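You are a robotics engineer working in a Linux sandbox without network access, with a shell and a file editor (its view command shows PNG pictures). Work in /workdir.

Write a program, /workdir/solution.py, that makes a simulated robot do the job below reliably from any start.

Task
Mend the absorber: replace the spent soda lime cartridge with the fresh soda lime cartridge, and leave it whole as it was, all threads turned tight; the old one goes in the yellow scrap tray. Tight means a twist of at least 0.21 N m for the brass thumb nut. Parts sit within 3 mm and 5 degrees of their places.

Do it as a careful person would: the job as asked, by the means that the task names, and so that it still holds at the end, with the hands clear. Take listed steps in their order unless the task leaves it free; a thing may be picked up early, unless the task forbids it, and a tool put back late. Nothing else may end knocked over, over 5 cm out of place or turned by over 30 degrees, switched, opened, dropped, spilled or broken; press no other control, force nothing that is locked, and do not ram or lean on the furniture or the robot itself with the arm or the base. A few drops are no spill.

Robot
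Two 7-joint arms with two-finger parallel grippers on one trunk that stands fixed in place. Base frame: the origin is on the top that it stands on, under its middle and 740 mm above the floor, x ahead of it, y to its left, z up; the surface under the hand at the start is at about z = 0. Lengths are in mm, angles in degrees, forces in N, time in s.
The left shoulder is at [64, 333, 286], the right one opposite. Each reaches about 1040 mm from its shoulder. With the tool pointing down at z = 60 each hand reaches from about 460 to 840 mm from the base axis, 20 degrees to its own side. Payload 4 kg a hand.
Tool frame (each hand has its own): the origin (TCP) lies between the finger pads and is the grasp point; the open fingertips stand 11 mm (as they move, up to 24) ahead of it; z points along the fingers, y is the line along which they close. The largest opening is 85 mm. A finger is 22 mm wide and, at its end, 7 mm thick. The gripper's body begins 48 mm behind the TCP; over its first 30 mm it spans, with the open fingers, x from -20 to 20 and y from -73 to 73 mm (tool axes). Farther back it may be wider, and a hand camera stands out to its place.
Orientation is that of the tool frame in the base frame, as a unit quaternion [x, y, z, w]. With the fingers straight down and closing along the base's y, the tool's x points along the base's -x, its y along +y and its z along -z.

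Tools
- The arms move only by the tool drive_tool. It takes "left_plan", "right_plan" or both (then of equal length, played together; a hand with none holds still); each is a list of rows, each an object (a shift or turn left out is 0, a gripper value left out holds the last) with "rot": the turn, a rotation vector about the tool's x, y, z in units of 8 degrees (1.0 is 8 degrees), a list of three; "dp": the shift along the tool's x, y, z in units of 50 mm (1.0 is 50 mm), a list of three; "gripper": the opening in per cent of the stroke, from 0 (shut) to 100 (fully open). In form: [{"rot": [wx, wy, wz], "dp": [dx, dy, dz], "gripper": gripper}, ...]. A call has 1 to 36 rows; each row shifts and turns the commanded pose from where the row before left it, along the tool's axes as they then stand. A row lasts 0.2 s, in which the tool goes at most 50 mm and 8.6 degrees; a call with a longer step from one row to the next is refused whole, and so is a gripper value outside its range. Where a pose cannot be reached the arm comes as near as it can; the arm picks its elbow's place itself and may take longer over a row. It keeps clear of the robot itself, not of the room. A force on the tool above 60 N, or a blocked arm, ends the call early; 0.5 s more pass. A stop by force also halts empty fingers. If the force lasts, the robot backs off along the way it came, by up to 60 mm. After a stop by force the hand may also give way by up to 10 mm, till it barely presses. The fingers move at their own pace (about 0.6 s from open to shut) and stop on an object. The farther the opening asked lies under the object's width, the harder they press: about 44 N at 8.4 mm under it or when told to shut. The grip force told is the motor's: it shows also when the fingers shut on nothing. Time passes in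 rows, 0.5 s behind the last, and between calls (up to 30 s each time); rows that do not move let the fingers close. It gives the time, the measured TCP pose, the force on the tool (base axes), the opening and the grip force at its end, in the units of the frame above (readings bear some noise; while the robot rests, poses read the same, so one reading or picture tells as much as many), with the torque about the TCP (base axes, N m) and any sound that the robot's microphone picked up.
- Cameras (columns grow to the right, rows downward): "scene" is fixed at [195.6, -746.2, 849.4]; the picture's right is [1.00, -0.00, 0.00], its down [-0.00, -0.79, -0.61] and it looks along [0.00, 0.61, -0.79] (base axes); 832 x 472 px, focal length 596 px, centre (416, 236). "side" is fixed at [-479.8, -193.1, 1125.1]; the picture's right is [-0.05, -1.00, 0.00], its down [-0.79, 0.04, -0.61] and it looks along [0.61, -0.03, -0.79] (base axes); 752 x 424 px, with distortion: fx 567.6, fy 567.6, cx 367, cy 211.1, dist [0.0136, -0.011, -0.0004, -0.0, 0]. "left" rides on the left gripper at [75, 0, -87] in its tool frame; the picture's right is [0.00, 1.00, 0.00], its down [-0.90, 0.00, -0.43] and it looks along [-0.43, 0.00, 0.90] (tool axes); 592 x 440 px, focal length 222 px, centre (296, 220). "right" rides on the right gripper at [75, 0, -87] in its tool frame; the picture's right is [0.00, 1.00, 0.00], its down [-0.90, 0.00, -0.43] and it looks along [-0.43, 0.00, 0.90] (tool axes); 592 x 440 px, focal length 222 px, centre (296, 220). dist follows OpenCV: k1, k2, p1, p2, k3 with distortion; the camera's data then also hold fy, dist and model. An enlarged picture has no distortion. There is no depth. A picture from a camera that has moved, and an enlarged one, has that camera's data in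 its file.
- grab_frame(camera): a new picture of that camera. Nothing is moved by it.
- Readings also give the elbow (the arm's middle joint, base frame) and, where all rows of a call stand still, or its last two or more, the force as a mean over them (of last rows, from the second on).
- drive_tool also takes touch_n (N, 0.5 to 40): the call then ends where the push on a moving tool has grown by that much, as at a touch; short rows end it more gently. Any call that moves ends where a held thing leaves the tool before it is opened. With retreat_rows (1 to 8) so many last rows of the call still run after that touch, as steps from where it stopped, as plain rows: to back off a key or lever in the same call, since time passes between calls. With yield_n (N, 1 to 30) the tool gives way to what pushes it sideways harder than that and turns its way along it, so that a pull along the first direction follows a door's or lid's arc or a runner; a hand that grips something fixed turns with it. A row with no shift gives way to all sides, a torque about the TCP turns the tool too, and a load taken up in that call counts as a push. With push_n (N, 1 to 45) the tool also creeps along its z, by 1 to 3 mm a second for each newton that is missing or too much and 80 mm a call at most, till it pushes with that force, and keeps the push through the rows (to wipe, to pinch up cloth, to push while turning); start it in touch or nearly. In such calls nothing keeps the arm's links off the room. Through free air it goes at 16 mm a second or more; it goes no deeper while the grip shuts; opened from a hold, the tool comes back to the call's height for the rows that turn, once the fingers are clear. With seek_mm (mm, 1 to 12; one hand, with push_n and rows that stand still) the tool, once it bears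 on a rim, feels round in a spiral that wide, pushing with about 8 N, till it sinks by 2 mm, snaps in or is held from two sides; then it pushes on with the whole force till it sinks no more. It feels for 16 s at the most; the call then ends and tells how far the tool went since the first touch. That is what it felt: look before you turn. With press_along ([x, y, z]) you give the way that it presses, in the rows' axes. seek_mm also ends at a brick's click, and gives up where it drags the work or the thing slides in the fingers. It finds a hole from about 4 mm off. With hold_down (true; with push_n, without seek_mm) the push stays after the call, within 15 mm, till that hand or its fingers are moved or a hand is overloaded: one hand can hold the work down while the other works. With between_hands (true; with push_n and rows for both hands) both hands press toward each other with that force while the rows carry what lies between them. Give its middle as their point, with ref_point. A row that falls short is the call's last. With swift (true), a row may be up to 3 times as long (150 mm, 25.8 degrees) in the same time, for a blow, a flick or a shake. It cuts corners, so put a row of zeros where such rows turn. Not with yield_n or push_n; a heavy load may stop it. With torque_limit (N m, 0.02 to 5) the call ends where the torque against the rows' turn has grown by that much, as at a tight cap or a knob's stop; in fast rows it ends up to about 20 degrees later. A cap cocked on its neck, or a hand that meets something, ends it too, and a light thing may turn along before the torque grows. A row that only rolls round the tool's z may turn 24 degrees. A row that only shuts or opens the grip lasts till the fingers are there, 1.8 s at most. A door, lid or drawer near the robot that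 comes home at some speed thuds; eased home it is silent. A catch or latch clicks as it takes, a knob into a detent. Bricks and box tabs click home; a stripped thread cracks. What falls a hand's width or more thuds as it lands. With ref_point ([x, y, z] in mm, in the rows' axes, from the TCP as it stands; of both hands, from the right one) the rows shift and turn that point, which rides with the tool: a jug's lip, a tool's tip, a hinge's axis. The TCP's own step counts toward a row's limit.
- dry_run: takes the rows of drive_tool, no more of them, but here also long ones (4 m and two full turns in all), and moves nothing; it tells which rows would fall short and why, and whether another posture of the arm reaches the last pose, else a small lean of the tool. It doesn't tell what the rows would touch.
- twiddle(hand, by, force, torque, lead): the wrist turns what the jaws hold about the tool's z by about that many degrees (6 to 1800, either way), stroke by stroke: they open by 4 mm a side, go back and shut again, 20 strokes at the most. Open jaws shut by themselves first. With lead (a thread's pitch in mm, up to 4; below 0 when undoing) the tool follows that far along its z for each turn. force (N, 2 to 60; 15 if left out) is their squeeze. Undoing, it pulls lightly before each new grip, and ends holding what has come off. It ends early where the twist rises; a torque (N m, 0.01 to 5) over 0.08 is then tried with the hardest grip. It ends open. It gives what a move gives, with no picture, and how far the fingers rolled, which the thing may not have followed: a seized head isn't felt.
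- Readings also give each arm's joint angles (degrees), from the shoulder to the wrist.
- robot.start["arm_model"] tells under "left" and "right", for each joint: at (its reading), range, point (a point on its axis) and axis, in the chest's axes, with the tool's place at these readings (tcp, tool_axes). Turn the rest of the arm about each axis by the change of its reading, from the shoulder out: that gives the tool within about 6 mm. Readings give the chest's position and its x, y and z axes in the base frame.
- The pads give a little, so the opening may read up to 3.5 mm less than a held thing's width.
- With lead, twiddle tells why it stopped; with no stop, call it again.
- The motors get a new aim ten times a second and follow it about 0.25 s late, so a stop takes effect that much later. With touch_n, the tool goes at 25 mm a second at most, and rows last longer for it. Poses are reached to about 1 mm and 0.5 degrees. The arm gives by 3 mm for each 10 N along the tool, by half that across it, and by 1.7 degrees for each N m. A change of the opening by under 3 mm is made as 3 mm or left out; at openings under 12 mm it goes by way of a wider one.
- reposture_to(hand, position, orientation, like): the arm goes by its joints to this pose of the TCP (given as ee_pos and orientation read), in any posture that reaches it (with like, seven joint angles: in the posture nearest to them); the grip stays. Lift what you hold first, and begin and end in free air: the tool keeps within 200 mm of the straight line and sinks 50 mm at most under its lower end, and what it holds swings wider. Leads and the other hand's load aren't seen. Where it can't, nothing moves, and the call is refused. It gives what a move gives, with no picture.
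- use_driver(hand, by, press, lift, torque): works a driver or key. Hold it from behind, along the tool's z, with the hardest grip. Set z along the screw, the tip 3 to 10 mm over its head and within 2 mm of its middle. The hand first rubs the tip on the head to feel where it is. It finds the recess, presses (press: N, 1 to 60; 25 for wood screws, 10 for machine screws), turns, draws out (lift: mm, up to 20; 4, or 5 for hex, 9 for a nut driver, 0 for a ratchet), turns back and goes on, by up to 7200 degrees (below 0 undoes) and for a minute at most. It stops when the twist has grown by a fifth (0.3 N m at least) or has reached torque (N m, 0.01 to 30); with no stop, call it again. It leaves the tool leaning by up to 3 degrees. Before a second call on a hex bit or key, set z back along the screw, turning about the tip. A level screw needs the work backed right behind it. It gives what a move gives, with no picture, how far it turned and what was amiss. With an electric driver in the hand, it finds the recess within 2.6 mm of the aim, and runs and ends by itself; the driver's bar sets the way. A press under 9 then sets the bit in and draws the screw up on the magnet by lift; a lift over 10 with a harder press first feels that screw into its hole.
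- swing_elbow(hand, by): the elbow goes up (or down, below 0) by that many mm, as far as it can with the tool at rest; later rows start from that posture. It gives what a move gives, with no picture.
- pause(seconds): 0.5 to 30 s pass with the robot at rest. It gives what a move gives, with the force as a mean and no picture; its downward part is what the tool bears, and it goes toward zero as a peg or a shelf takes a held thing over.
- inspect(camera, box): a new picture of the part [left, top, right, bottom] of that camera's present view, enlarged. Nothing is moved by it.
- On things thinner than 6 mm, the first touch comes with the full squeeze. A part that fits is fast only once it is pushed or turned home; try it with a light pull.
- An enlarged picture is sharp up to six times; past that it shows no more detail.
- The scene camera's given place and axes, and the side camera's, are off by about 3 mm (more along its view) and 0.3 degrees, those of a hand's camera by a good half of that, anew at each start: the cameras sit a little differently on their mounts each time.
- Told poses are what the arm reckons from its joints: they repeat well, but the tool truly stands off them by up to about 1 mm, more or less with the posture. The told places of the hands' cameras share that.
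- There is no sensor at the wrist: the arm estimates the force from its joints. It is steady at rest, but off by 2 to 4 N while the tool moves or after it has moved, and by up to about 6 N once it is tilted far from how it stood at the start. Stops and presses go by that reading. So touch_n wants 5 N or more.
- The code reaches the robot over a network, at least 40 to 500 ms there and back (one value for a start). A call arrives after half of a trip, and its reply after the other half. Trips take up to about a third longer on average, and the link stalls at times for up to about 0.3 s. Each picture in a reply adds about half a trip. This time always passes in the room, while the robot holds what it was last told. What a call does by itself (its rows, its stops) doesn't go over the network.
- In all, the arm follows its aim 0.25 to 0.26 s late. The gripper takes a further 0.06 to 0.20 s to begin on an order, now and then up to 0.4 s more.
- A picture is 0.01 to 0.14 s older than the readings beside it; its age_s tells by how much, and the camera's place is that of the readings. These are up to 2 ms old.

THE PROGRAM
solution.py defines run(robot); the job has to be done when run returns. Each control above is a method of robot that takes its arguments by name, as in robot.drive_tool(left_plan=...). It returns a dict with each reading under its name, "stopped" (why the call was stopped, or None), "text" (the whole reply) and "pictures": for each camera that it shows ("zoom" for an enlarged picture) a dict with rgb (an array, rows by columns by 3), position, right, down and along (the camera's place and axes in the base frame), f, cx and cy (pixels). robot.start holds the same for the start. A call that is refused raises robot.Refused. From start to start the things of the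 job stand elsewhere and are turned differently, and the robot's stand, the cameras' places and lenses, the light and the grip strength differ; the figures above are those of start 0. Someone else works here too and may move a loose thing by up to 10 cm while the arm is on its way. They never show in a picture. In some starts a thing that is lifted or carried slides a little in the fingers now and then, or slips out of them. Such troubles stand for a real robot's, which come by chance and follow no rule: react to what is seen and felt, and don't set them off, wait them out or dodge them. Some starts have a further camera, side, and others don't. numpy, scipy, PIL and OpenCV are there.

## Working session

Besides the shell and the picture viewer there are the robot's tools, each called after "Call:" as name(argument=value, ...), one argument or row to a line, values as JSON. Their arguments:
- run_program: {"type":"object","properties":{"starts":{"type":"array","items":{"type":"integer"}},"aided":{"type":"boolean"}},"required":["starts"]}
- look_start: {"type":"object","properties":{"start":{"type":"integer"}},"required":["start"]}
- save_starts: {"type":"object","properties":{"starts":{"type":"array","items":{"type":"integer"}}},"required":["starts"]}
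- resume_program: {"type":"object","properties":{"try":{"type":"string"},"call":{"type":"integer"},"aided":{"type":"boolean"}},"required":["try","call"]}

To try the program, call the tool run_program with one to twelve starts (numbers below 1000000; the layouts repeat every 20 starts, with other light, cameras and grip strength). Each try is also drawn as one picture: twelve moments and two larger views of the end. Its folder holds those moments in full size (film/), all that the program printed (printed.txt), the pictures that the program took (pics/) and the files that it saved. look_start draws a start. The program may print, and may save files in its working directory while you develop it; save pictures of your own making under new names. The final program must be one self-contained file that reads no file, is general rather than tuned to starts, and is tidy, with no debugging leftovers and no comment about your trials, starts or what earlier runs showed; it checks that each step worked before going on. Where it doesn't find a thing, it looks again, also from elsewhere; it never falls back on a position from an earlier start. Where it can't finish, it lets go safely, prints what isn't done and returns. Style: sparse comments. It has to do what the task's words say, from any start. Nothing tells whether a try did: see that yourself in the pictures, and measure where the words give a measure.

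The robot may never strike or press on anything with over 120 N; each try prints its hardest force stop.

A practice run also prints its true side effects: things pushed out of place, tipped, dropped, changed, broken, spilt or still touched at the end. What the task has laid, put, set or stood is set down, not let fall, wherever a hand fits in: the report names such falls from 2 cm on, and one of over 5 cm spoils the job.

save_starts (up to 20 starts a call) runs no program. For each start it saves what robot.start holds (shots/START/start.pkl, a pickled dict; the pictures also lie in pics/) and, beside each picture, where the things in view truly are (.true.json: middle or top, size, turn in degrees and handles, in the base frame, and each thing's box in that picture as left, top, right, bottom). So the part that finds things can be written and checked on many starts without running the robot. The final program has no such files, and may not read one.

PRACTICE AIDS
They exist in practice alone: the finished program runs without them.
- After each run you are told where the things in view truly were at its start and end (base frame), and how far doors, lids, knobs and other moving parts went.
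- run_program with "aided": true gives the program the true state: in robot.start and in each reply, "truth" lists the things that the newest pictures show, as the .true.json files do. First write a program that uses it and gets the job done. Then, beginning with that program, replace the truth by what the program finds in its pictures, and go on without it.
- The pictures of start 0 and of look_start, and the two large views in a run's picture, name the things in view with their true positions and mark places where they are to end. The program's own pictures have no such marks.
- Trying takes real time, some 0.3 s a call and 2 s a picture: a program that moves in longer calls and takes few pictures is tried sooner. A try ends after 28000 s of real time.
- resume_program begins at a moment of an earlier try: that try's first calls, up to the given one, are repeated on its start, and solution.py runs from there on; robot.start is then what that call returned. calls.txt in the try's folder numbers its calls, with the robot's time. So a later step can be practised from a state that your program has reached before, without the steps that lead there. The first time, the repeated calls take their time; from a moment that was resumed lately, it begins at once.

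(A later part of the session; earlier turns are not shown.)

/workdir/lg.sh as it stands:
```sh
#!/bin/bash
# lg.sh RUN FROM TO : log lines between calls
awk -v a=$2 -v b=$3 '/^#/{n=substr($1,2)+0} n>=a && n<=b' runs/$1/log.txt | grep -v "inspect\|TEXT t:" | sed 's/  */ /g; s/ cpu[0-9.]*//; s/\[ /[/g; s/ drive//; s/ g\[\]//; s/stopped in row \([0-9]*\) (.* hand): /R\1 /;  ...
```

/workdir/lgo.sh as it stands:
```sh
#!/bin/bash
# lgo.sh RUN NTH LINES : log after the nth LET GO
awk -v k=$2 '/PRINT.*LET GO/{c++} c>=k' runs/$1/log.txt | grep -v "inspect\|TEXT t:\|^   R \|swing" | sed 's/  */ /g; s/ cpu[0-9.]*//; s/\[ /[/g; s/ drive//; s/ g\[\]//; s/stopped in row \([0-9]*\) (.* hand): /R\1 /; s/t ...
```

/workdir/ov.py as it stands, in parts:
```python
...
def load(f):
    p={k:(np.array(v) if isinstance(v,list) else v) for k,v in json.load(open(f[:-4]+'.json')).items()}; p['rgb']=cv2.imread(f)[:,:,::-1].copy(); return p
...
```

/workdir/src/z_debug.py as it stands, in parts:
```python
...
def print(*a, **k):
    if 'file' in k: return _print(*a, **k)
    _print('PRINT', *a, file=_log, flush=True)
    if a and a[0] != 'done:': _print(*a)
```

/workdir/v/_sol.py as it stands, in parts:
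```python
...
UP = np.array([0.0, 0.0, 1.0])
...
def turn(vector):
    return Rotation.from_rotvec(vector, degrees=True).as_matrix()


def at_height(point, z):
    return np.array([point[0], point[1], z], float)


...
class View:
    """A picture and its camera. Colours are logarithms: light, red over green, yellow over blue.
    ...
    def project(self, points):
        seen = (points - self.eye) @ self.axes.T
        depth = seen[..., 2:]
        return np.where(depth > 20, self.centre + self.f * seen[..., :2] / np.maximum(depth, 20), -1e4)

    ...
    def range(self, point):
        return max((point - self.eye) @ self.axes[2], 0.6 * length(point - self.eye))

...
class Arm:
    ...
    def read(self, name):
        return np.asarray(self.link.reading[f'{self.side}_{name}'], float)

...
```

View /workdir/runs/014_start33/film.png

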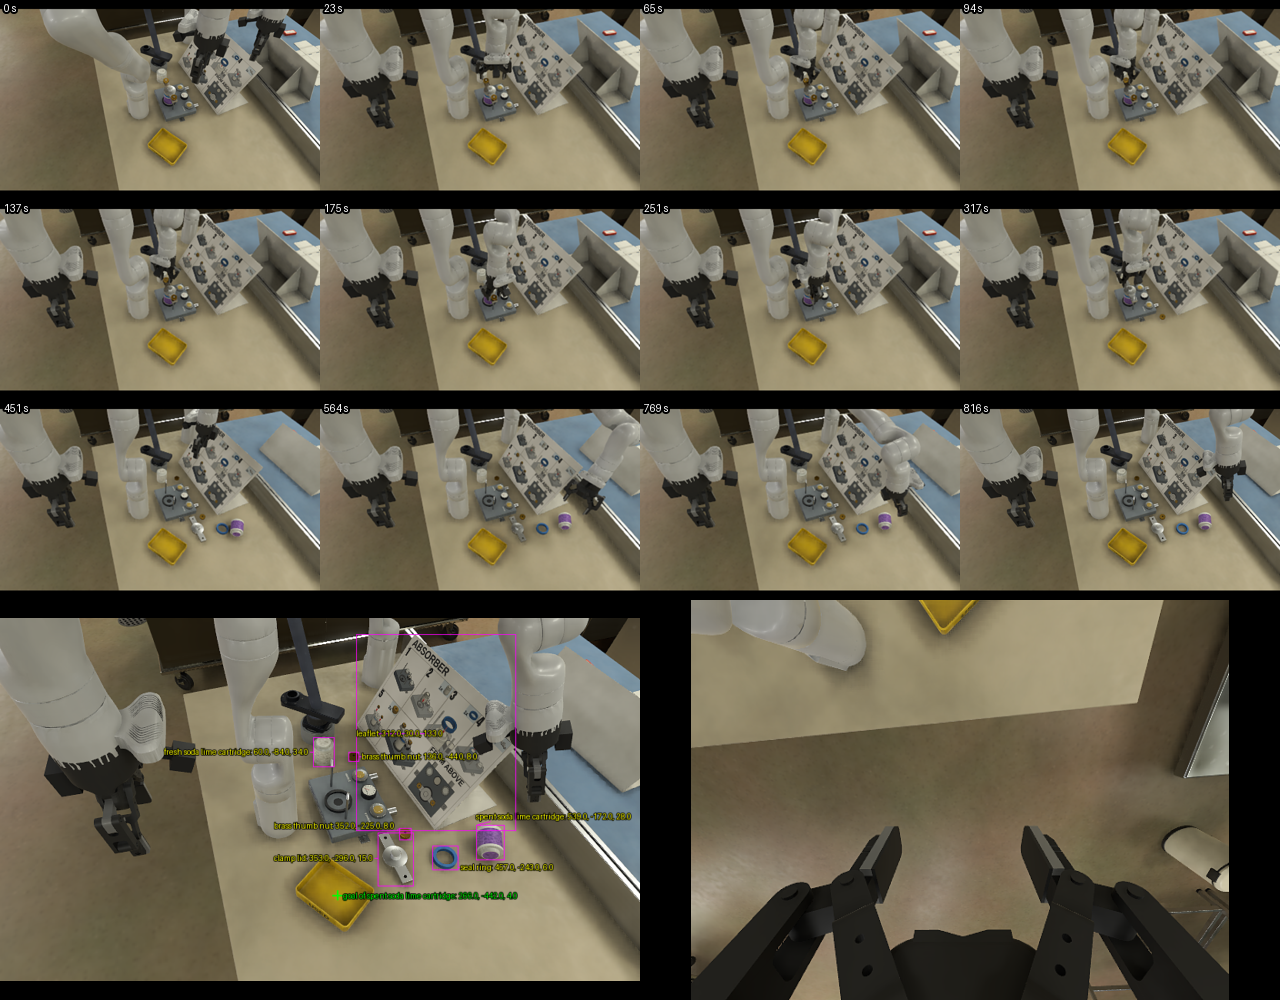

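```bash
cd /workdir && python3 - <<'E'
import json,glob
for s in range(20):
    out=[]
    for f in glob.glob(f'shots/{s}/pics/*.true.json'):
        d=json.load(open(f)); 
        d=d if isinstance(d,list) else d.get('things',d)
        for t in d:
            k=(t['name'],tuple(t.get('centre',t.get('top',[]))))
            if k not in out and not any(w in t['name'] for w in ('nut','lid','ring','cartridge')): out.append(k)
    print(s,out)
E
python3 - <<'E'
import cv2,numpy as np
a=[cv2.imread(f'/workdir/runs/014_start33/film/{n}.png') for n in ('07_317s','08_451s')]
print(a[0].shape); cv2.imwrite('/workdir/v/a.png',np.vstack(a))
E
./lg.sh 014_start33 170 196 200
```

```text
0 [('yellow scrap tray', (413.0, -337.0, 4.0)), ('leaflet', (429.0, 8.0, 133.0)), ('scrap tray', (413.0, -337.0, 15.0))]
1 [('yellow scrap tray', (377.0, -224.0, 4.0)), ('leaflet', (449.0, 35.0, 133.0)), ('scrap tray', (377.0, -224.0, 15.0)), ('leaflet', (603.0, 349.0, 133.0))]
2 [('yellow scrap tray', (279.0, -385.0, 4.0)), ('leaflet', (569.0, -194.0, 133.0)), ('scrap tray', (279.0, -385.0, 15.0))]
3 [('yellow scrap tray', (299.0, -253.0, 4.0)), ('leaflet', (408.0, 39.0, 133.0)), ('scrap tray', (299.0, -253.0, 15.0))]
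4 [('yellow scrap tray', (401.0, -285.0, 4.0)), ('leaflet', (515.0, 5.0, 133.0)), ('scrap tray', (401.0, -285.0, 15.0)), ('leaflet', (639.0, 313.0, 133.0))]
5 [('yellow scrap tray', (290.0, -341.0, 4.0)), ('leaflet', (408.0, 58.0, 133.0)), ('scrap tray', (290.0, -341.0, 15.0))]
6 [('yellow scrap tray', (439.0, -307.0, 4.0)), ('leaflet', (387.0, 49.0, 133.0)), ('scrap tray', (439.0, -307.0, 15.0)), ('leaflet', (674.0, 278.0, 133.0))]
7 [('yellow scrap tray', (210.0, -429.0, 4.0)), ('leaflet', (531.0, -51.0, 133.0)), ('scrap tray', (210.0, -429.0, 15.0))]
8 [('yellow scrap tray', (279.0, -411.0, 4.0)), ('leaflet', (494.0, -103.0, 133.0)), ('leaflet', (823.0, -130.0, 133.0)), ('scrap tray', (279.0, -411.0, 15.0))]
9 [('yellow scrap tray', (414.0, -355.0, 4.0)), ('leaflet', (447.0, 72.0, 133.0)), ('scrap tray', (414.0, -355.0, 15.0))]
10 [('yellow scrap tray', (359.0, -470.0, 4.0)), ('leaflet', (349.0, 5.0, 133.0)), ('scrap tray', (359.0, -470.0, 15.0))]
11 [('yellow scrap tray', (141.0, -88.0, 4.0)), ('leaflet', (513.0, 12.0, 133.0)), ('scrap tray', (141.0, -88.0, 15.0))]
12 [('yellow scrap tray', (217.0, -332.0, 4.0)), ('leaflet', (520.0, -47.0, 133.0)), ('leaflet', (823.0, -130.0, 133.0))]
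13 [('yellow scrap tray', (266.0, -442.0, 4.0)), ('leaflet', (312.0, 30.0, 133.0)), ('scrap tray', (266.0, -442.0, 15.0)), ('leaflet', (603.0, 207.0, 133.0))]
14 [('yellow scrap tray', (316.0, -299.0, 4.0)), ('leaflet', (414.0, 55.0, 133.0)), ('leaflet', (603.0, 349.0, 133.0)), ('scrap tray', (316.0, -299.0, 15.0))]
15 [('yellow scrap tray', (398.0, -214.0, 4.0)), ('leaflet', (412.0, 106.0, 133.0)), ('scrap tray', (398.0, -214.0, 15.0))]
16 [('yellow scrap tray', (335.0, -230.0, 4.0)), ('leaflet', (463.0, 95.0, 133.0)), ('scrap tray', (335.0, -230.0, 15.0))]
17 [('yellow scrap tray', (269.0, -432.0, 4.0)), ('leaflet', (557.0, -248.0, 133.0)), ('scrap tray', (269.0, -432.0, 15.0))]
18 [('yellow scrap tray', (415.0, -369.0, 4.0)), ('leaflet', (436.0, 85.0, 133.0)), ('scrap tray', (415.0, -369.0, 15.0))]
19 [('yellow scrap tray', (142.0, -90.0, 4.0)), ('leaflet', (535.0, 18.0, 133.0)), ('scrap tray', (142.0, -90.0, 15.0))]
(400, 640, 3)
#170 t395 l n16 -> [147.6 670.6 379.9 -32.5 0.4] w75.7 F[-0.1 0.6 -0.8] Mz-0.07 
#171 t397 l n5 -> [59.3 628.9 402.4 -39.8 -0.1] w75.7 F[0.1 1.4 0.3] Mz0.01 
#172 t398 swing r n0 {by: 14.46} -> [60.5 -629.9 400.3 40.1 0.0] w85.2 F[-0.1 -1.6 1.0] Mz0.04 
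#173 t401 r n15 g[76] -> [390.4 -569.4 255.0 27.7 -6.1] w76.3 F[-0.3 -1.0 -0.4] Mz-0.08 
#174 t403 swing r n0 {by: 25.69} -> [389.5 -569.6 255.7 27.7 -5.9] w76.3 F[0.0 -0.4 -1.6] Mz-0.08 
#175 t406 r n15 g[76] -> [550.6 -170.8 108.7 14.7 -12.0] w76.3 F[-0.9 -1.5 -1.5] Mz0.04 
#176 t408 swing r n0 {by: 23.18} -> [550.8 -170.7 108.6 14.6 -12.0] w76.3 F[-0.8 -0.2 -0.6] Mz0.11 
 S26 spent cartridge v1 score 0.86 [549.3 -171.0 0.0] true [550.0, -170.0] z0.0 yaw15.0 tilt0
#178 t409 r n1 -> [549.0 -171.0 101.7 15.2 -11.9] w76.3 F[1.2 1.3 1.0] Mz0.24 
#179 t411 r n10 {touch_n: 9} -> [548.3 -171.8 51.1 15.1 -12.2] w76.3 F[0.4 1.0 0.5] Mz0.06 
#180 t412 r n1 -> [549.1 -170.2 52.3 15.1 -12.1] w76.3 F[0.8 0.2 1.2] Mz0.03 
#181 t413 r n1 -> [549.2 -171.0 52.3 15.3 -12.1] w76.3 F[0.7 0.0 1.0] Mz0.00 
 S27 spent cartridge v1 score 0.76 [548.7 -171.1 0.0] true [550.0, -170.0] z0.0 yaw15.0 tilt0
#183 t415 r n1 g[47] -> [549.1 -170.9 52.4 15.2 -12.0] w55.9 F[0.3 -0.3 1.4] Mz-0.01 
#184 t416 r n6 {touch_n: 35} -> [549.2 -171.4 77.4 15.2 -11.9] w55.9 F[0.2 0.0 -3.1] Mz-0.13 
#185 t420 r n12 -> [516.6 -201.7 137.9 78.6 32.5] w55.9 F[1.5 0.6 -1.8] Mz-0.04 
#186 t421 swing r n0 {by: 33.44} -> [516.5 -201.6 137.2 78.6 32.4] w55.9 F[0.3 0.6 -1.8] Mz-0.14 
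#187 t423 r n5 -> [506.1 -209.2 73.2 97.6 46.2] w55.9 F[-0.3 -0.5 -1.6] Mz-0.10 
#188 t424 swing r n0 {by: 24.77} -> [506.0 -209.3 73.7 97.6 46.0] w55.9 F[0.6 0.0 -1.9] Mz-0.06 
#189 t425 r n1 g[76] -> [506.1 -209.4 73.8 97.6 46.0] w76.0 F[0.6 0.5 -1.0] Mz-0.07 
#190 t427 pause l n0 {seconds: 1} -> [59.7 629.1 402.3 -39.8 -0.1] w75.7 F[0.2 0.7 0.2] Mz0.04 
PRINT spent cartridge: LET GO
> recover spent cartridge
#191 t427 r n1 g[76] -> [506.1 -209.4 73.7 97.6 46.0] w76.0 F[0.6 0.4 -0.9] Mz-0.06 
#192 t429 r n4 {touch_n: 30} -> [505.5 -209.5 92.1 97.6 46.0] w76.0 F[-1.5 -0.1 -1.6] Mz-0.27 
 S28 spent cartridge v1 score 0.15 [513.8 -173.6 46.1] yaw70.5 lean58.3 true [514.0, -223.0] z-6.0 yaw9.0 tilt90
> hunt spent cartridge
#194 t435 r n27 -> [59.6 -629.9 400.3 39.8 0.1] w76.0 F[0.4 -0.5 -1.6] Mz-0.18 
#195 t451 l n36 g[85] -> [241.7 -68.0 259.9 -185.6 0.1] w85.2 F[-0.3 0.6 -0.2] Mz-0.02 
#196 t453 l n6 -> [50.5 -103.5 200.3 -211.1 0.3] w85.2 F[1.0 0.7 1.2] Mz-0.13 
```

View /workdir/v/a.png

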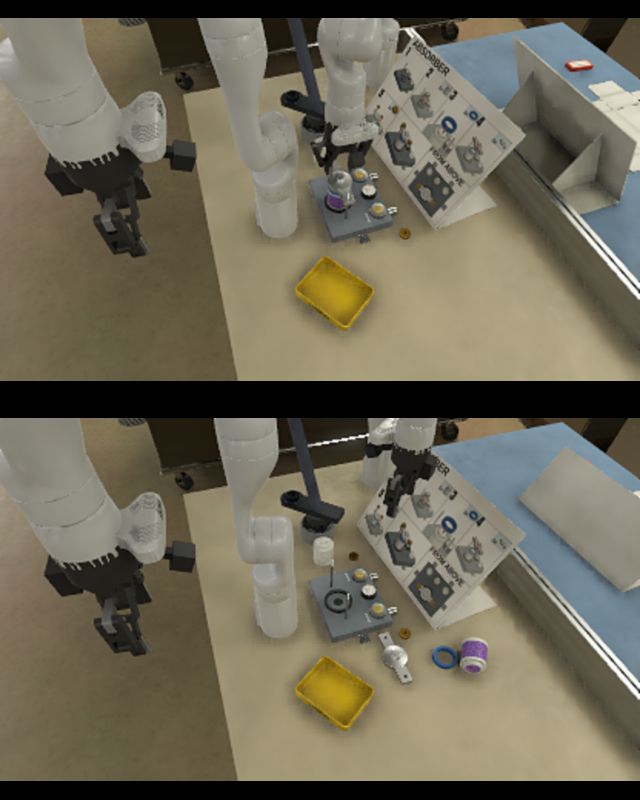

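```bash
cd /workdir && ./lg.sh 014_start33 150 171 200 | grep -v "^ S\|^ H0\|^ =" ; grep -h "  cal" runs/014_start33/log.txt; cat fake.py
```

```text
PRINT done: take off the seal ring
> take spent cartridge [171.1 -224.3 82.0 -74.9 12.0]
#151 t360 l n14 g[76] -> [170.4 -224.5 140.2 -75.1 12.0] w76.8 F[0.1 0.1 -0.5] Mz0.19 
#153 t361 l n1 -> [171.7 -225.0 132.9 -75.1 11.8] w76.8 F[-0.3 0.2 0.1] Mz0.17 
#154 t364 l n11 {touch_n: 9} -> [170.6 -223.0 83.5 -75.1 11.8] w76.8 F[-0.8 0.3 0.9] Mz-0.01 
#155 t365 l n1 -> [171.3 -224.6 82.9 -75.1 11.8] w76.8 F[-0.1 0.8 -0.8] Mz-0.07 
#157 t366 l n1 -> [170.7 -223.8 82.8 -75.1 11.8] w76.8 F[-0.6 0.7 0.3] Mz-0.10 
#158 t367 l n1 g[47] -> [171.0 -223.8 83.1 -75.1 11.9] w55.6 F[-0.3 1.1 1.0] Mz-0.13 
#159 t370 l n9 {touch_n: 35} -> [170.6 -224.2 122.9 -75.1 11.8] w55.6 F[0.8 0.6 -2.6] Mz-0.21 
#160 t371 l n5 -> [169.6 -225.4 197.2 -75.0 11.7] w55.6 F[-1.0 -0.2 -1.9] Mz0.08 
> put table[549.1 -170.3 0.0] [549.1 -170.3 52.0 -14.9 12.0]
#161 t375 l n17 -> [548.6 -170.5 78.1 -14.7 12.2] w55.6 F[-0.8 0.3 -2.3] Mz-0.06 
> aim_load table[549.1 -170.3 0.0]
#163 t377 l n1 -> [548.6 -170.1 77.8 -14.7 12.2] w55.6 F[-0.1 -0.4 -1.6] Mz-0.04 
> lower [548.8 -170.6 53.0 -14.7 11.9] 0.0
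#164 t378 l n5 {touch_n: 9} -> [548.1 -170.6 56.9 -14.7 12.2] w55.6 F[-0.5 -0.8 -0.2] Mz-0.01 
#165 t381 l n9 {touch_n: 6} -> [548.7 -170.9 53.4 -14.7 12.2] w55.6 F[0.0 1.4 1.5] Mz0.09 R8 touch
#166 t382 l n1 g[76] -> [548.5 -170.2 53.1 -14.8 11.8] w75.7 F[0.2 0.5 1.7] Mz0.07 
#167 t384 l n6 -> [548.6 -169.6 109.2 -14.7 11.5] w75.7 F[-0.6 0.4 0.4] Mz-0.01 
> take spent cartridge [548.9 -170.5 52.0 15.0 -12.0]
#169 t392 l n27 -> [516.6 589.5 305.9 -8.5 0.9] w75.7 F[0.5 1.1 -0.4] Mz0.02 
#170 t395 l n16 -> [147.6 670.6 379.9 -32.5 0.4] w75.7 F[-0.1 0.6 -0.8] Mz-0.07 
#171 t397 l n5 -> [59.3 628.9 402.4 -39.8 -0.1] w75.7 F[0.1 1.4 0.3] Mz0.01 
  cal [ 171.1 -224.3    0.0] -44.92961385152591 [-0.6  0.5  0.6] [ 7.2 28.2]
"""Kinematic stand-in: true vision, exact moves, min-norm IK."""
import pickle, json, glob, sys, time, traceback, numpy as np
src=''.join(open(f'src/{n}.py').read() for n in 'a_head b_model c_vision d_arm e_job'.split())
open('v/_sol.py','w').write(src); sys.path.insert(0,'v')
import _sol as S
from _sol import *
np.set_printoptions(suppress=True, precision=0, linewidth=200)
def truth(i):
    T={}
    for f in glob.glob(f'shots/{i}/pics/*.true.json'):
        for t in json.load(open(f))['things']:
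            if t['name']=='leaflet' and t['yaw']>0: continue
            T[t['name']]=t
    return T
class Kin:
    def __init__(s,start,side):
        M=start['arm_model'][side]; c=np.array(start['chest position'])
        s.P=np.array(M['point'])+c; s.AX=np.array(M['axis']); s.Q0=np.array(M['at'],float); s.TCP=np.array(M['tcp'])+c; s.R0=np.array(M['tool_axes']).T
        s.q=s.Q0.copy(); s.x,s.R=s.fk(s.q)[2:]; s.w=85.; s.held=None; s.lim=np.array(M['range'],float)
    def fk(s,q):
        R=np.eye(3); t=np.zeros(3); ps=[];ax=[]
        for p,a,d in zip(s.P,s.AX,q-s.Q0):
            ps.append(R@p+t); ax.append(R@a); T=turn(a*d); t=t+R@(p-T@p); R=R@T
        return np.array(ps),np.array(ax),R@s.TCP+t,R@s.R0
    def ik(s):
        for it in range(3):
            p,a,x,R=s.fk(s.q); J=np.vstack([np.cross(a,x-p).T/1000,a.T])
            e=np.r_[(s.x-x)/1000,Rotation.from_matrix(s.R@R.T).as_rotvec()]
            s.q=s.q+np.degrees(J.T@np.linalg.solve(J@J.T+1e-6*np.eye(6),e))
        s.J=J; s.pts=p
    def swing(s,by):
        s.ik(); z0=s.pts[3][2]
        for _ in range(60):
            n=np.linalg.svd(s.J)[2][-1]; z=s.pts[3][2]; d=s.fk(s.q+0.1*n)[0][3][2]-z
            s.q=s.q+2*n*np.sign(d*by); s.ik()
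            if abs(s.pts[3][2]-z0)>=abs(by) or (s.pts[3][2]-z)*np.sign(by)<0.02: break
class Fake:
    class Refused(Exception): pass
    def __init__(s,i):
        s.start=pickle.load(open(f'shots/{i}/start.pkl','rb')); s.T=truth(i); s.k={a:Kin(s.start,a) for a in ('left','right')}; s.t=0; s.calls=0; s.pics=0; s.swings=0
        s.worst=(1e9,''); s.job=None; s.step=''; s.qmax=np.zeros(7); s.turned={}
        for k in s.k.values(): k.ik()
    def reply(s,stopped=None,text=''):
        s.calls+=1; s.t+=0.4; r=dict(t=s.t,stopped=stopped,text=text)
        for a,k in s.k.items():
            r.update({a+'_ee_pos':k.x.copy(),a+'_orientation':Rotation.from_matrix(k.R).as_quat(),a+'_gripper_width':k.w,a+'_grip_force':30 if k.held else 0,a+'_joint angles':k.q.copy(),a+'_elbow':k.pts[3],a+'_wrist_force':np.zeros(3),a+'_moment':np.zeros(3)})
        return r
    def check(s,a,k):
        p=k.pts; t=np.linspace(0,1,8)[:,None]; pts=np.vstack([p[2]+t*(p[3]-p[2]),p[3]+t*(p[5]-p[3]),p[5]+0.6*t*(k.x-p[5])])
        o=s.k['left' if a=='right' else 'right'].pts; ox=s.k['left' if a=='right' else 'right'].x
        sh=dict(mast=BODY[1],head=BODY[2],up=rod(o[1],o[3],48),fore=rod(o[3],o[5],48),hand=rod(o[5],ox,48),base=rod(o[0]*(1,1,0),o[1],48))
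        for n,f in sh.items():
            g=f(pts).min()-46
            if g<s.worst[0]: s.worst=(round(g),n,a,s.step[:18])
        s.qmax=np.maximum(s.qmax,abs(k.q))
    def drive_tool(s,left_plan=None,right_plan=None,touch_n=None,push_n=None,seek_mm=None,press_along=None,torque_limit=None):
        a='left' if left_plan else 'right'; k=s.k[a]; rows=left_plan or right_plan; assert 1<=len(rows)<=36
        s.t+=0.5
        for r in rows:
            dp=np.array(r.get('dp',[0,0,0]))*50; rot=np.array(r.get('rot',[0,0,0]))*8
            assert length(dp)<=50.01 and (length(rot)<=8.6 or (abs(rot[:2]).max()==0 and length(rot)<=24)),r
            s.t+=max(0.2,length(dp)/25 if touch_n else 0)
            x=k.x+k.R@dp
            if k.held:
                h=k.held; foot=x+h.off; R=k.R@turn(rot); onstud=h in s.job.nuts and min(apart(foot,s.job.seat(n).foot) for n in s.job.nuts)<3
                if onstud:
                    s.turned[h]=s.turned.get(h,0)-rot[2]
                    if s.turned[h]<2350 and dp[2]<-1 and touch_n: return s.reply('touch')
                floor=THREAD_Z if onstud else s.job.seat(h).foot[2] if apart(foot,s.C)<3 else 4 if s.job.tray.distance(at_height(foot,10))<0 else 0
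                if touch_n and dp[2]>0 and foot[2]<floor: k.x=x+(floor-foot[2])*UP; s.true[h]=k.x+h.off; k.ik(); return s.reply('touch')
                s.true[h]=foot.copy(); s.yaw[h]=s.yaw[h]+heading(R[:,1])-heading(k.R[:,1])
            k.x=x; k.R=k.R@turn(rot); k.ik(); s.check(a,k)
            if 'gripper' in r:
                assert 0<=r['gripper']<=100
                k.w=r['gripper']*0.85; k.held=None; s.t+=0.5*(len(r)==1)
                for p in s.job.loose[1:]:
                    if length(s.true[p]+p.hold*UP-k.x)<6 and k.w<p.width: k.w=p.width-1; k.held=p; p.off=s.true[p]-k.x
        return s.reply()
    def swing_elbow(s,hand,by): s.k[hand].swing(by); s.t+=2; s.swings+=1; return s.reply()
    def twiddle(s,hand,by,lead,force,torque):
        k=s.k[hand]; k.w=41; s.t+=12
        for n in s.job.nuts:
            if apart(s.true[n],k.x)<3: s.true[n][2]=NUT_Z
        k.R=k.R@turn(60*UP); k.ik(); return s.reply(None,'rose to the torque')
    def inspect(s,camera,box):
        s.pics+=1; s.t+=0.3; r=s.reply(); r['pictures']={'zoom':s.start['pictures'][camera]}; return r
def go(i,verbose=False):
    rb=Fake(i); job=rb.job=Job(rb); T=rb.T; C=rb.C=at_height(T['clamp lid']['centre'],0); yaw=T['clamp lid']['yaw']; A=turn(yaw*UP)
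    rb.true={job.absorber:C,job.tray:at_height(T['yellow scrap tray']['top'],0),job.fresh:at_height(T['fresh soda lime cartridge']['centre'],0),job.spent:C+30*UP,job.ring:C+90*UP,job.lid:C+102*UP,
      job.nuts[0]:C-54*A[:,0]+114*UP,job.nuts[1]:C+54*A[:,0]+114*UP,job.leaflet:np.array(T['leaflet']['centre'])}
    rb.yaw={t:yaw for t in rb.true}; rb.yaw[job.tray]=T['yellow scrap tray']['yaw']; rb.yaw[job.leaflet]=T['leaflet']['yaw']
    def fsearch(views,thing,feet,turns,step,*a,**k):
        ok=apart(feet,rb.true[thing]).min()<3*step
        return (0.9 if ok else 0), rb.true[thing].copy(), turn(rb.yaw[thing]*UP)@(turn((60,0,0)) if thing is job.leaflet else np.eye(3))
    S.search=fsearch; S.refine=lambda v,t,f,a,s,*r,**k:(0.9,f,a); S.fit=lambda d,s,r:np.zeros(len(s)); View.agreement=lambda *a:1; View.tinted=lambda s,p,t:np.ones(p.shape[:-1]); View.usual_chroma=lambda *a:np.zeros(2)
    log=[]; put=Job.put
    def lput(self,place,pose):
        log.append(f'{self.arm.load.name[:4]}{self.arm.side[0].upper()}>{place.kind[:2]}'+(str((place.foot-C)@A)[1:-4].replace('.','') if place.kind=='table' else '')+(f't{pose[4]:.0f}' if abs(pose[4])>1 else '')); put(self,place,pose)
    job.put=lput.__get__(job)
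    sn=Job.straddle_nut
    def lsn(self,n): r=sn(self,n); log.append(f'h{r[1]:.0f}'); return r
    job.straddle_nut=lsn.__get__(job)
    t0=time.process_time(); res='ok'
    try:
        for name,step in job.steps():
            rb.step=name; step()
            if verbose: print(name,round(rb.t))
        job.withdraw()
    except (Trouble,Setback) as e: res=f'FAIL {name}: {e}'
    except Exception: res='EXC'; traceback.print_exc()
    print(i,res,'t',round(rb.t),'cpu',round(time.process_time()-t0),'calls',rb.calls,'pics',rb.pics,'sw',rb.swings,'worst',rb.worst,'q',rb.qmax[[1,2,3,5,6]]); print('   ',' '.join(' '.join(log).split()),flush=True)
    return job
if __name__=='__main__':
    for i in map(int,sys.argv[1:]): go(i)
```

```bash
cd /workdir && python3 - <<'E'
import json,glob
for s in (1,4,6,8,12,13,14):
    seen=set()
    for f in glob.glob(f'shots/{s}/pics/*.true.json'):
        d=json.load(open(f)); d=d if isinstance(d,list) else d.get('things',d)
        for t in d:
            if t['name'] in('leaflet','clamp lid') and str(t['centre']) not in seen:
                seen.add(str(t['centre'])); print(s,{k:v for k,v in t.items() if k not in ('box','handles')})
E
python3 - <<'E'
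import cv2,numpy as np,glob
ims=[cv2.resize(cv2.imread(glob.glob(f'/workdir/shots/{s}/pics/*scene.png')[0]),(480,272)) for s in range(20)]
for s,im in enumerate(ims): cv2.putText(im,str(s),(5,20),0,0.7,(0,0,255),2)
cv2.imwrite('/workdir/v/a.png',np.vstack([np.hstack(ims[i:i+4]) for i in range(0,20,4)]))
E
```

```text
1 {'name': 'clamp lid', 'centre': [172.0, -83.0, 116.0], 'size': [134.0, 58.0, 29.0], 'yaw': -45.0, 'tilt': 0, 'foot_top_z': [102.0, 131.0]}
1 {'name': 'leaflet', 'centre': [449.0, 35.0, 133.0], 'size': [420.0, 193.0, 265.0], 'yaw': -63.0, 'tilt': 0, 'foot_top_z': [0.0, 265.0]}
1 {'name': 'leaflet', 'centre': [603.0, 349.0, 133.0], 'size': [420.0, 193.0, 265.0], 'yaw': 135.0, 'tilt': 0, 'foot_top_z': [0.0, 265.0]}
4 {'name': 'clamp lid', 'centre': [207.0, -118.0, 116.0], 'size': [134.0, 58.0, 29.0], 'yaw': -45.0, 'tilt': 0, 'foot_top_z': [102.0, 131.0]}
4 {'name': 'leaflet', 'centre': [515.0, 5.0, 133.0], 'size': [420.0, 193.0, 265.0], 'yaw': -59.0, 'tilt': 0, 'foot_top_z': [0.0, 265.0]}
4 {'name': 'leaflet', 'centre': [639.0, 313.0, 133.0], 'size': [420.0, 193.0, 265.0], 'yaw': 135.0, 'tilt': 0, 'foot_top_z': [0.0, 265.0]}
6 {'name': 'clamp lid', 'centre': [243.0, -153.0, 116.0], 'size': [134.0, 58.0, 29.0], 'yaw': -45.0, 'tilt': 0, 'foot_top_z': [102.0, 131.0]}
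6 {'name': 'leaflet', 'centre': [387.0, 49.0, 133.0], 'size': [420.0, 193.0, 265.0], 'yaw': -46.0, 'tilt': 0, 'foot_top_z': [0.0, 265.0]}
6 {'name': 'leaflet', 'centre': [674.0, 278.0, 133.0], 'size': [420.0, 193.0, 265.0], 'yaw': 135.0, 'tilt': 0, 'foot_top_z': [0.0, 265.0]}
8 {'name': 'clamp lid', 'centre': [213.0, -130.0, 116.0], 'size': [134.0, 58.0, 29.0], 'yaw': -90.0, 'tilt': 0, 'foot_top_z': [102.0, 131.0]}
8 {'name': 'leaflet', 'centre': [494.0, -103.0, 133.0], 'size': [420.0, 193.0, 265.0], 'yaw': -90.0, 'tilt': 0, 'foot_top_z': [0.0, 265.0]}
8 {'name': 'leaflet', 'centre': [823.0, -130.0, 133.0], 'size': [420.0, 193.0, 265.0], 'yaw': 90.0, 'tilt': 0, 'foot_top_z': [0.0, 265.0]}
12 {'name': 'clamp lid', 'centre': [213.0, -130.0, 116.0], 'size': [134.0, 58.0, 29.0], 'yaw': -90.0, 'tilt': 0, 'foot_top_z': [102.0, 131.0]}
12 {'name': 'leaflet', 'centre': [520.0, -47.0, 133.0], 'size': [420.0, 193.0, 265.0], 'yaw': -105.0, 'tilt': 0, 'foot_top_z': [0.0, 265.0]}
12 {'name': 'leaflet', 'centre': [823.0, -130.0, 133.0], 'size': [420.0, 193.0, 265.0], 'yaw': 90.0, 'tilt': 0, 'foot_top_z': [0.0, 265.0]}
13 {'name': 'clamp lid', 'centre': [172.0, -224.0, 116.0], 'size': [134.0, 58.0, 29.0], 'yaw': -45.0, 'tilt': 0, 'foot_top_z': [102.0, 131.0]}
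13 {'name': 'leaflet', 'centre': [312.0, 30.0, 133.0], 'size': [420.0, 193.0, 265.0], 'yaw': -39.0, 'tilt': 0, 'foot_top_z': [0.0, 265.0]}
13 {'name': 'leaflet', 'centre': [603.0, 207.0, 133.0], 'size': [420.0, 193.0, 265.0], 'yaw': 135.0, 'tilt': 0, 'foot_top_z': [0.0, 265.0]}
14 {'name': 'clamp lid', 'centre': [172.0, -83.0, 116.0], 'size': [134.0, 58.0, 29.0], 'yaw': -45.0, 'tilt': 0, 'foot_top_z': [102.0, 131.0]}
14 {'name': 'leaflet', 'centre': [414.0, 55.0, 133.0], 'size': [420.0, 193.0, 265.0], 'yaw': -44.0, 'tilt': 0, 'foot_top_z': [0.0, 265.0]}
14 {'name': 'leaflet', 'centre': [603.0, 349.0, 133.0], 'size': [420.0, 193.0, 265.0], 'yaw': 135.0, 'tilt': 0, 'foot_top_z': [0.0, 265.0]}
```

View /workdir/v/a.png

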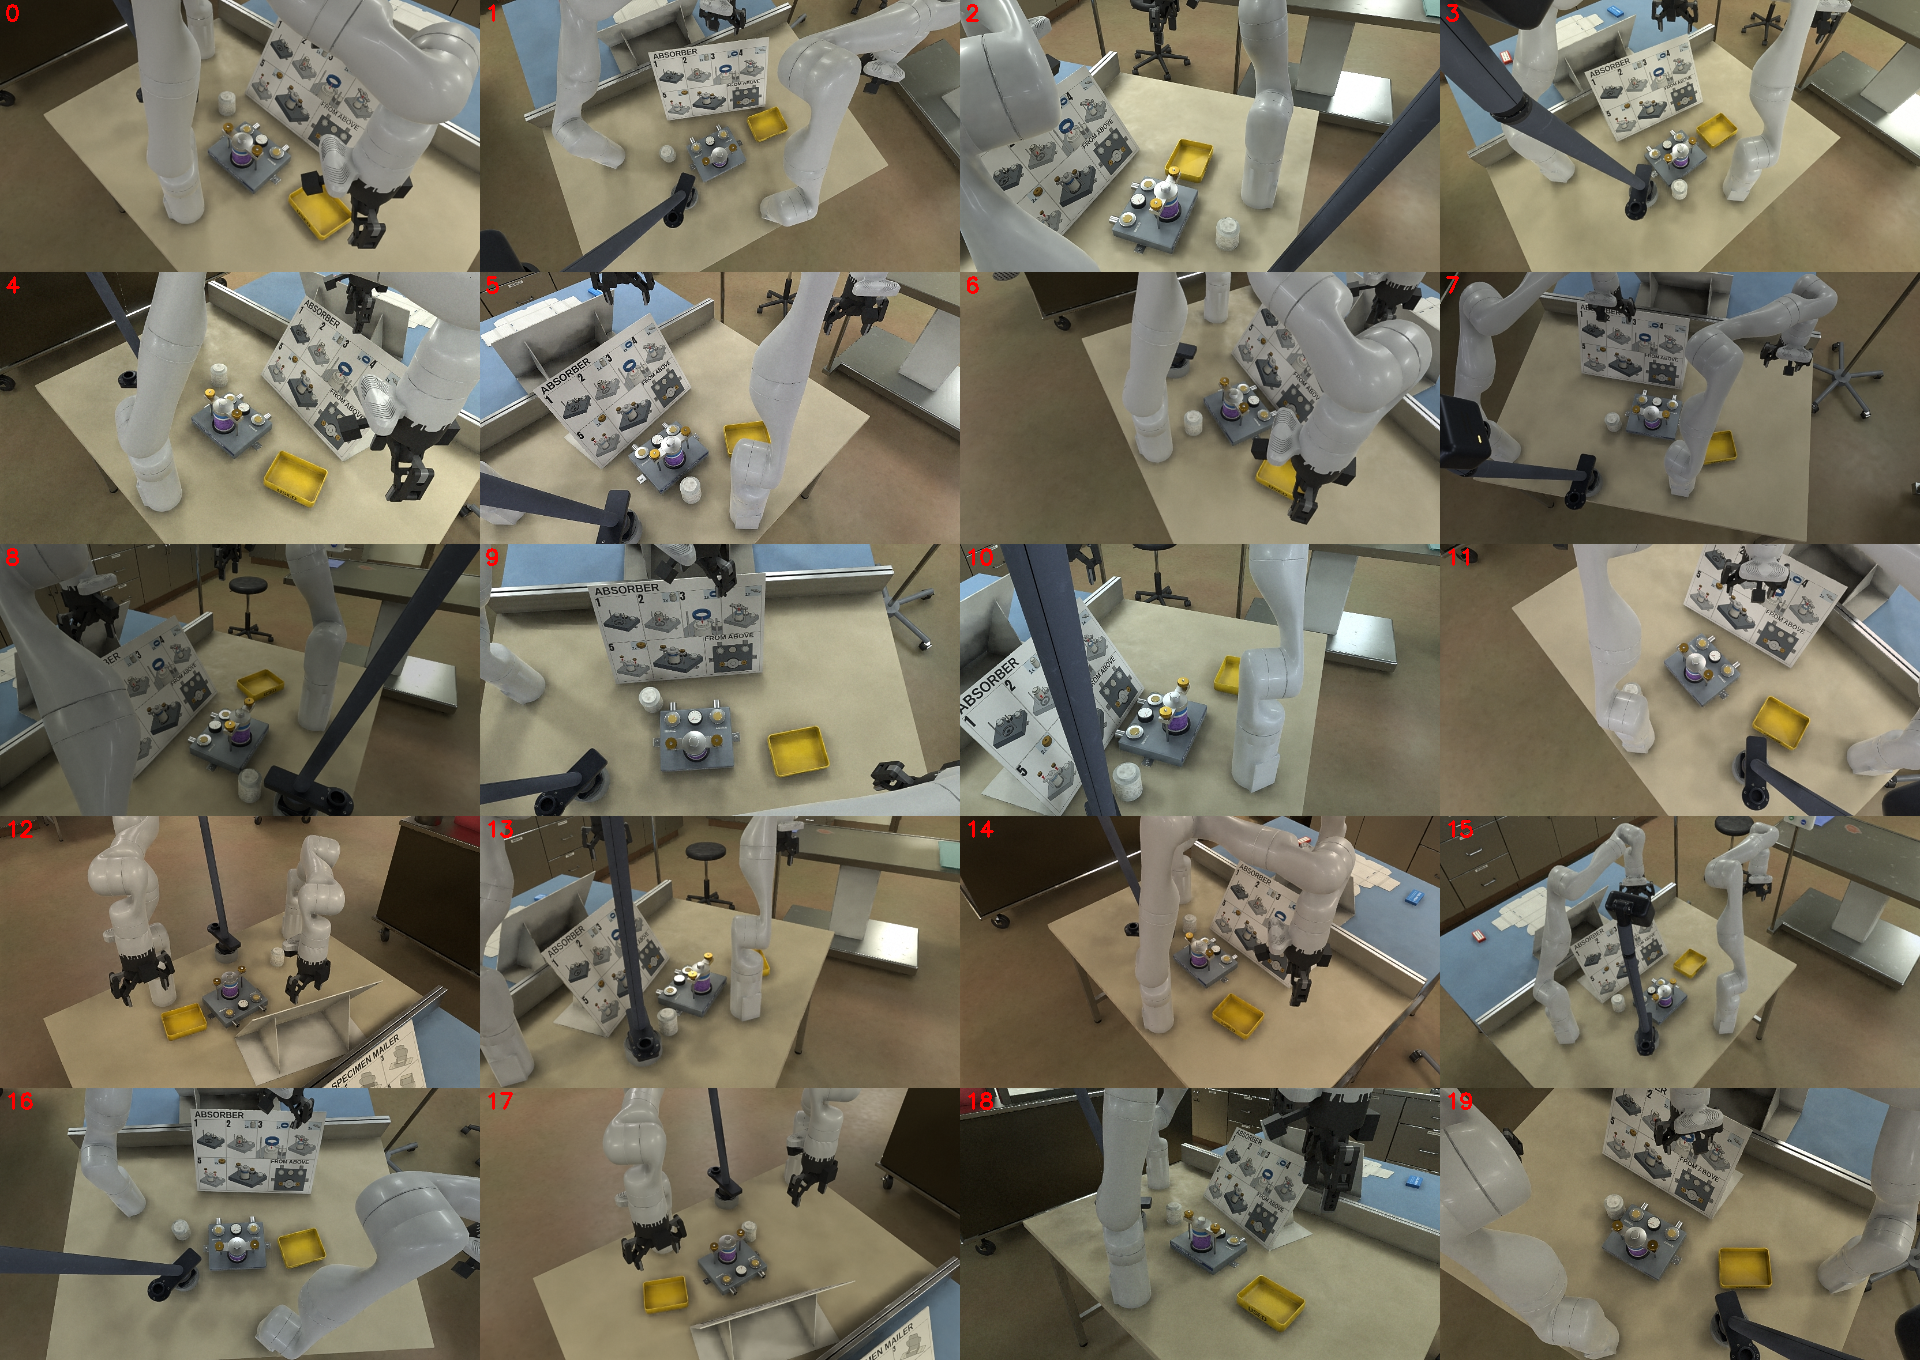

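```bash
cd /workdir && python3 - <<'E'
import pickle,json,glob,cv2,numpy as np
exec(''.join(open(f'src/{n}.py').read() for n in 'a_head b_model c_vision'.split()))
ims=[]
for s in (9,14,12,15):
    st=pickle.load(open(f'shots/{s}/start.pkl','rb')); p=st['pictures']['scene']; v=View(p)
    t=[t for f in glob.glob(f'shots/{s}/pics/*.true.json') for t in json.load(open(f))['things'] if t['name']=='clamp lid'][0]
    C=at_height(t['centre'],0); A=turn(t['yaw']*UP); im=p['rgb'][:,:,::-1].copy()
    def ln(a,b,col):
        P=v.project(C+np.linspace(a,b,60)@A.T)
        for q in P:
            if abs(q).max()<3000: cv2.circle(im,tuple(q.astype(int)),1,col,-1)
    for y,col in ((400,(0,255,0)),(450,(0,0,255)),(-330,(255,0,0))): ln((-700,y,0),(700,y,0),col)
    ln((-700,450,100),(700,450,100),(0,255,255))
    for x in (-600,600): ln((x,-400,0),(x,450,0),(255,0,255))
    ims.append(cv2.resize(im,(832,472)))
cv2.imwrite('v/a.png',np.vstack([np.hstack(ims[:2]),np.hstack(ims[2:])]))
E
```

```text
(no output)
```

View /workdir/v/a.png

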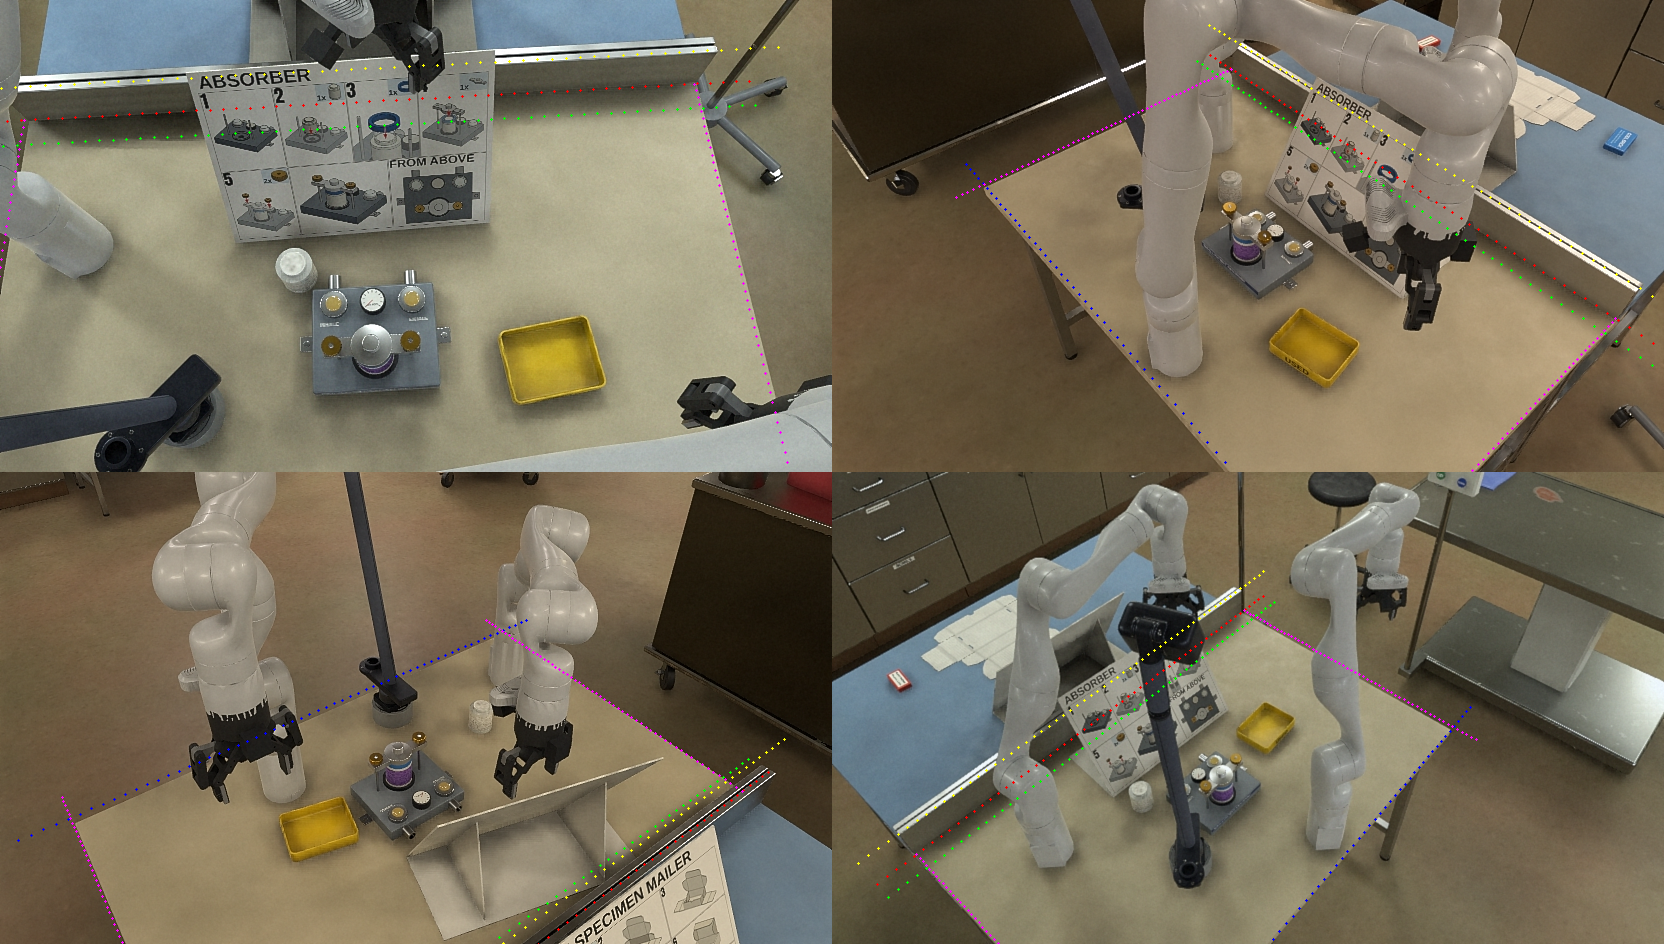

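```bash
cd /workdir && for s in 5 9; do echo "== $s"; ./lgo.sh 014_start$s 1 60 150 | grep -v "^#\|^ S" ; done; echo == 1;  ./lgo.sh 014_start1 2 60 150 | grep -v "^#\|^ S"; echo == 14;  ./lgo.sh 014_start14 2 60 150 | grep -v "^#\|^ S"; echo == 27; ./lgo.sh 014_start27 2 120 150 | grep -v "^#\|^ S"
```

```text
== 5
PRINT spent: LET GO
> recover spent
> hunt spent
> study spent
PRINT Stopped: there is no room to pick the spent up. Not done: put the spent in the tray; seat the fresh; put the seal ring back; put the lid back; r
> withdraw
END
PRINT 34
== 9
PRINT spent: LET GO
> recover spent
> hunt spent
> study spent
PRINT Stopped: there is no room to pick the spent up. Not done: put the spent in the tray; seat the fresh; put the seal ring back; put the lid back; r
> withdraw
END
PRINT 37
== 1
PRINT fresh: LET GO
> recover fresh
> hunt fresh
> study fresh
PRINT Stopped: there is no room to pick the fresh up. Not done: seat the fresh; put the seal ring back; put the lid back; run the first nut down; run 
> withdraw
END
PRINT 68
== 14
PRINT fresh: LET GO
> recover fresh
> hunt fresh
> study fresh
PRINT Stopped: there is no room to pick the fresh up. Not done: seat the fresh; put the seal ring back; put the lid back; run the first nut down; run 
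> withdraw
END
PRINT 67
== 27
PRINT fresh: LET GO
> recover fresh
> hunt fresh
> study fresh
PRINT Stopped: there is no room to handle the fresh. Not done: seat the fresh; put the seal ring back; put the lid back; run the first nut down; run t
> withdraw
END
PRINT 68
```

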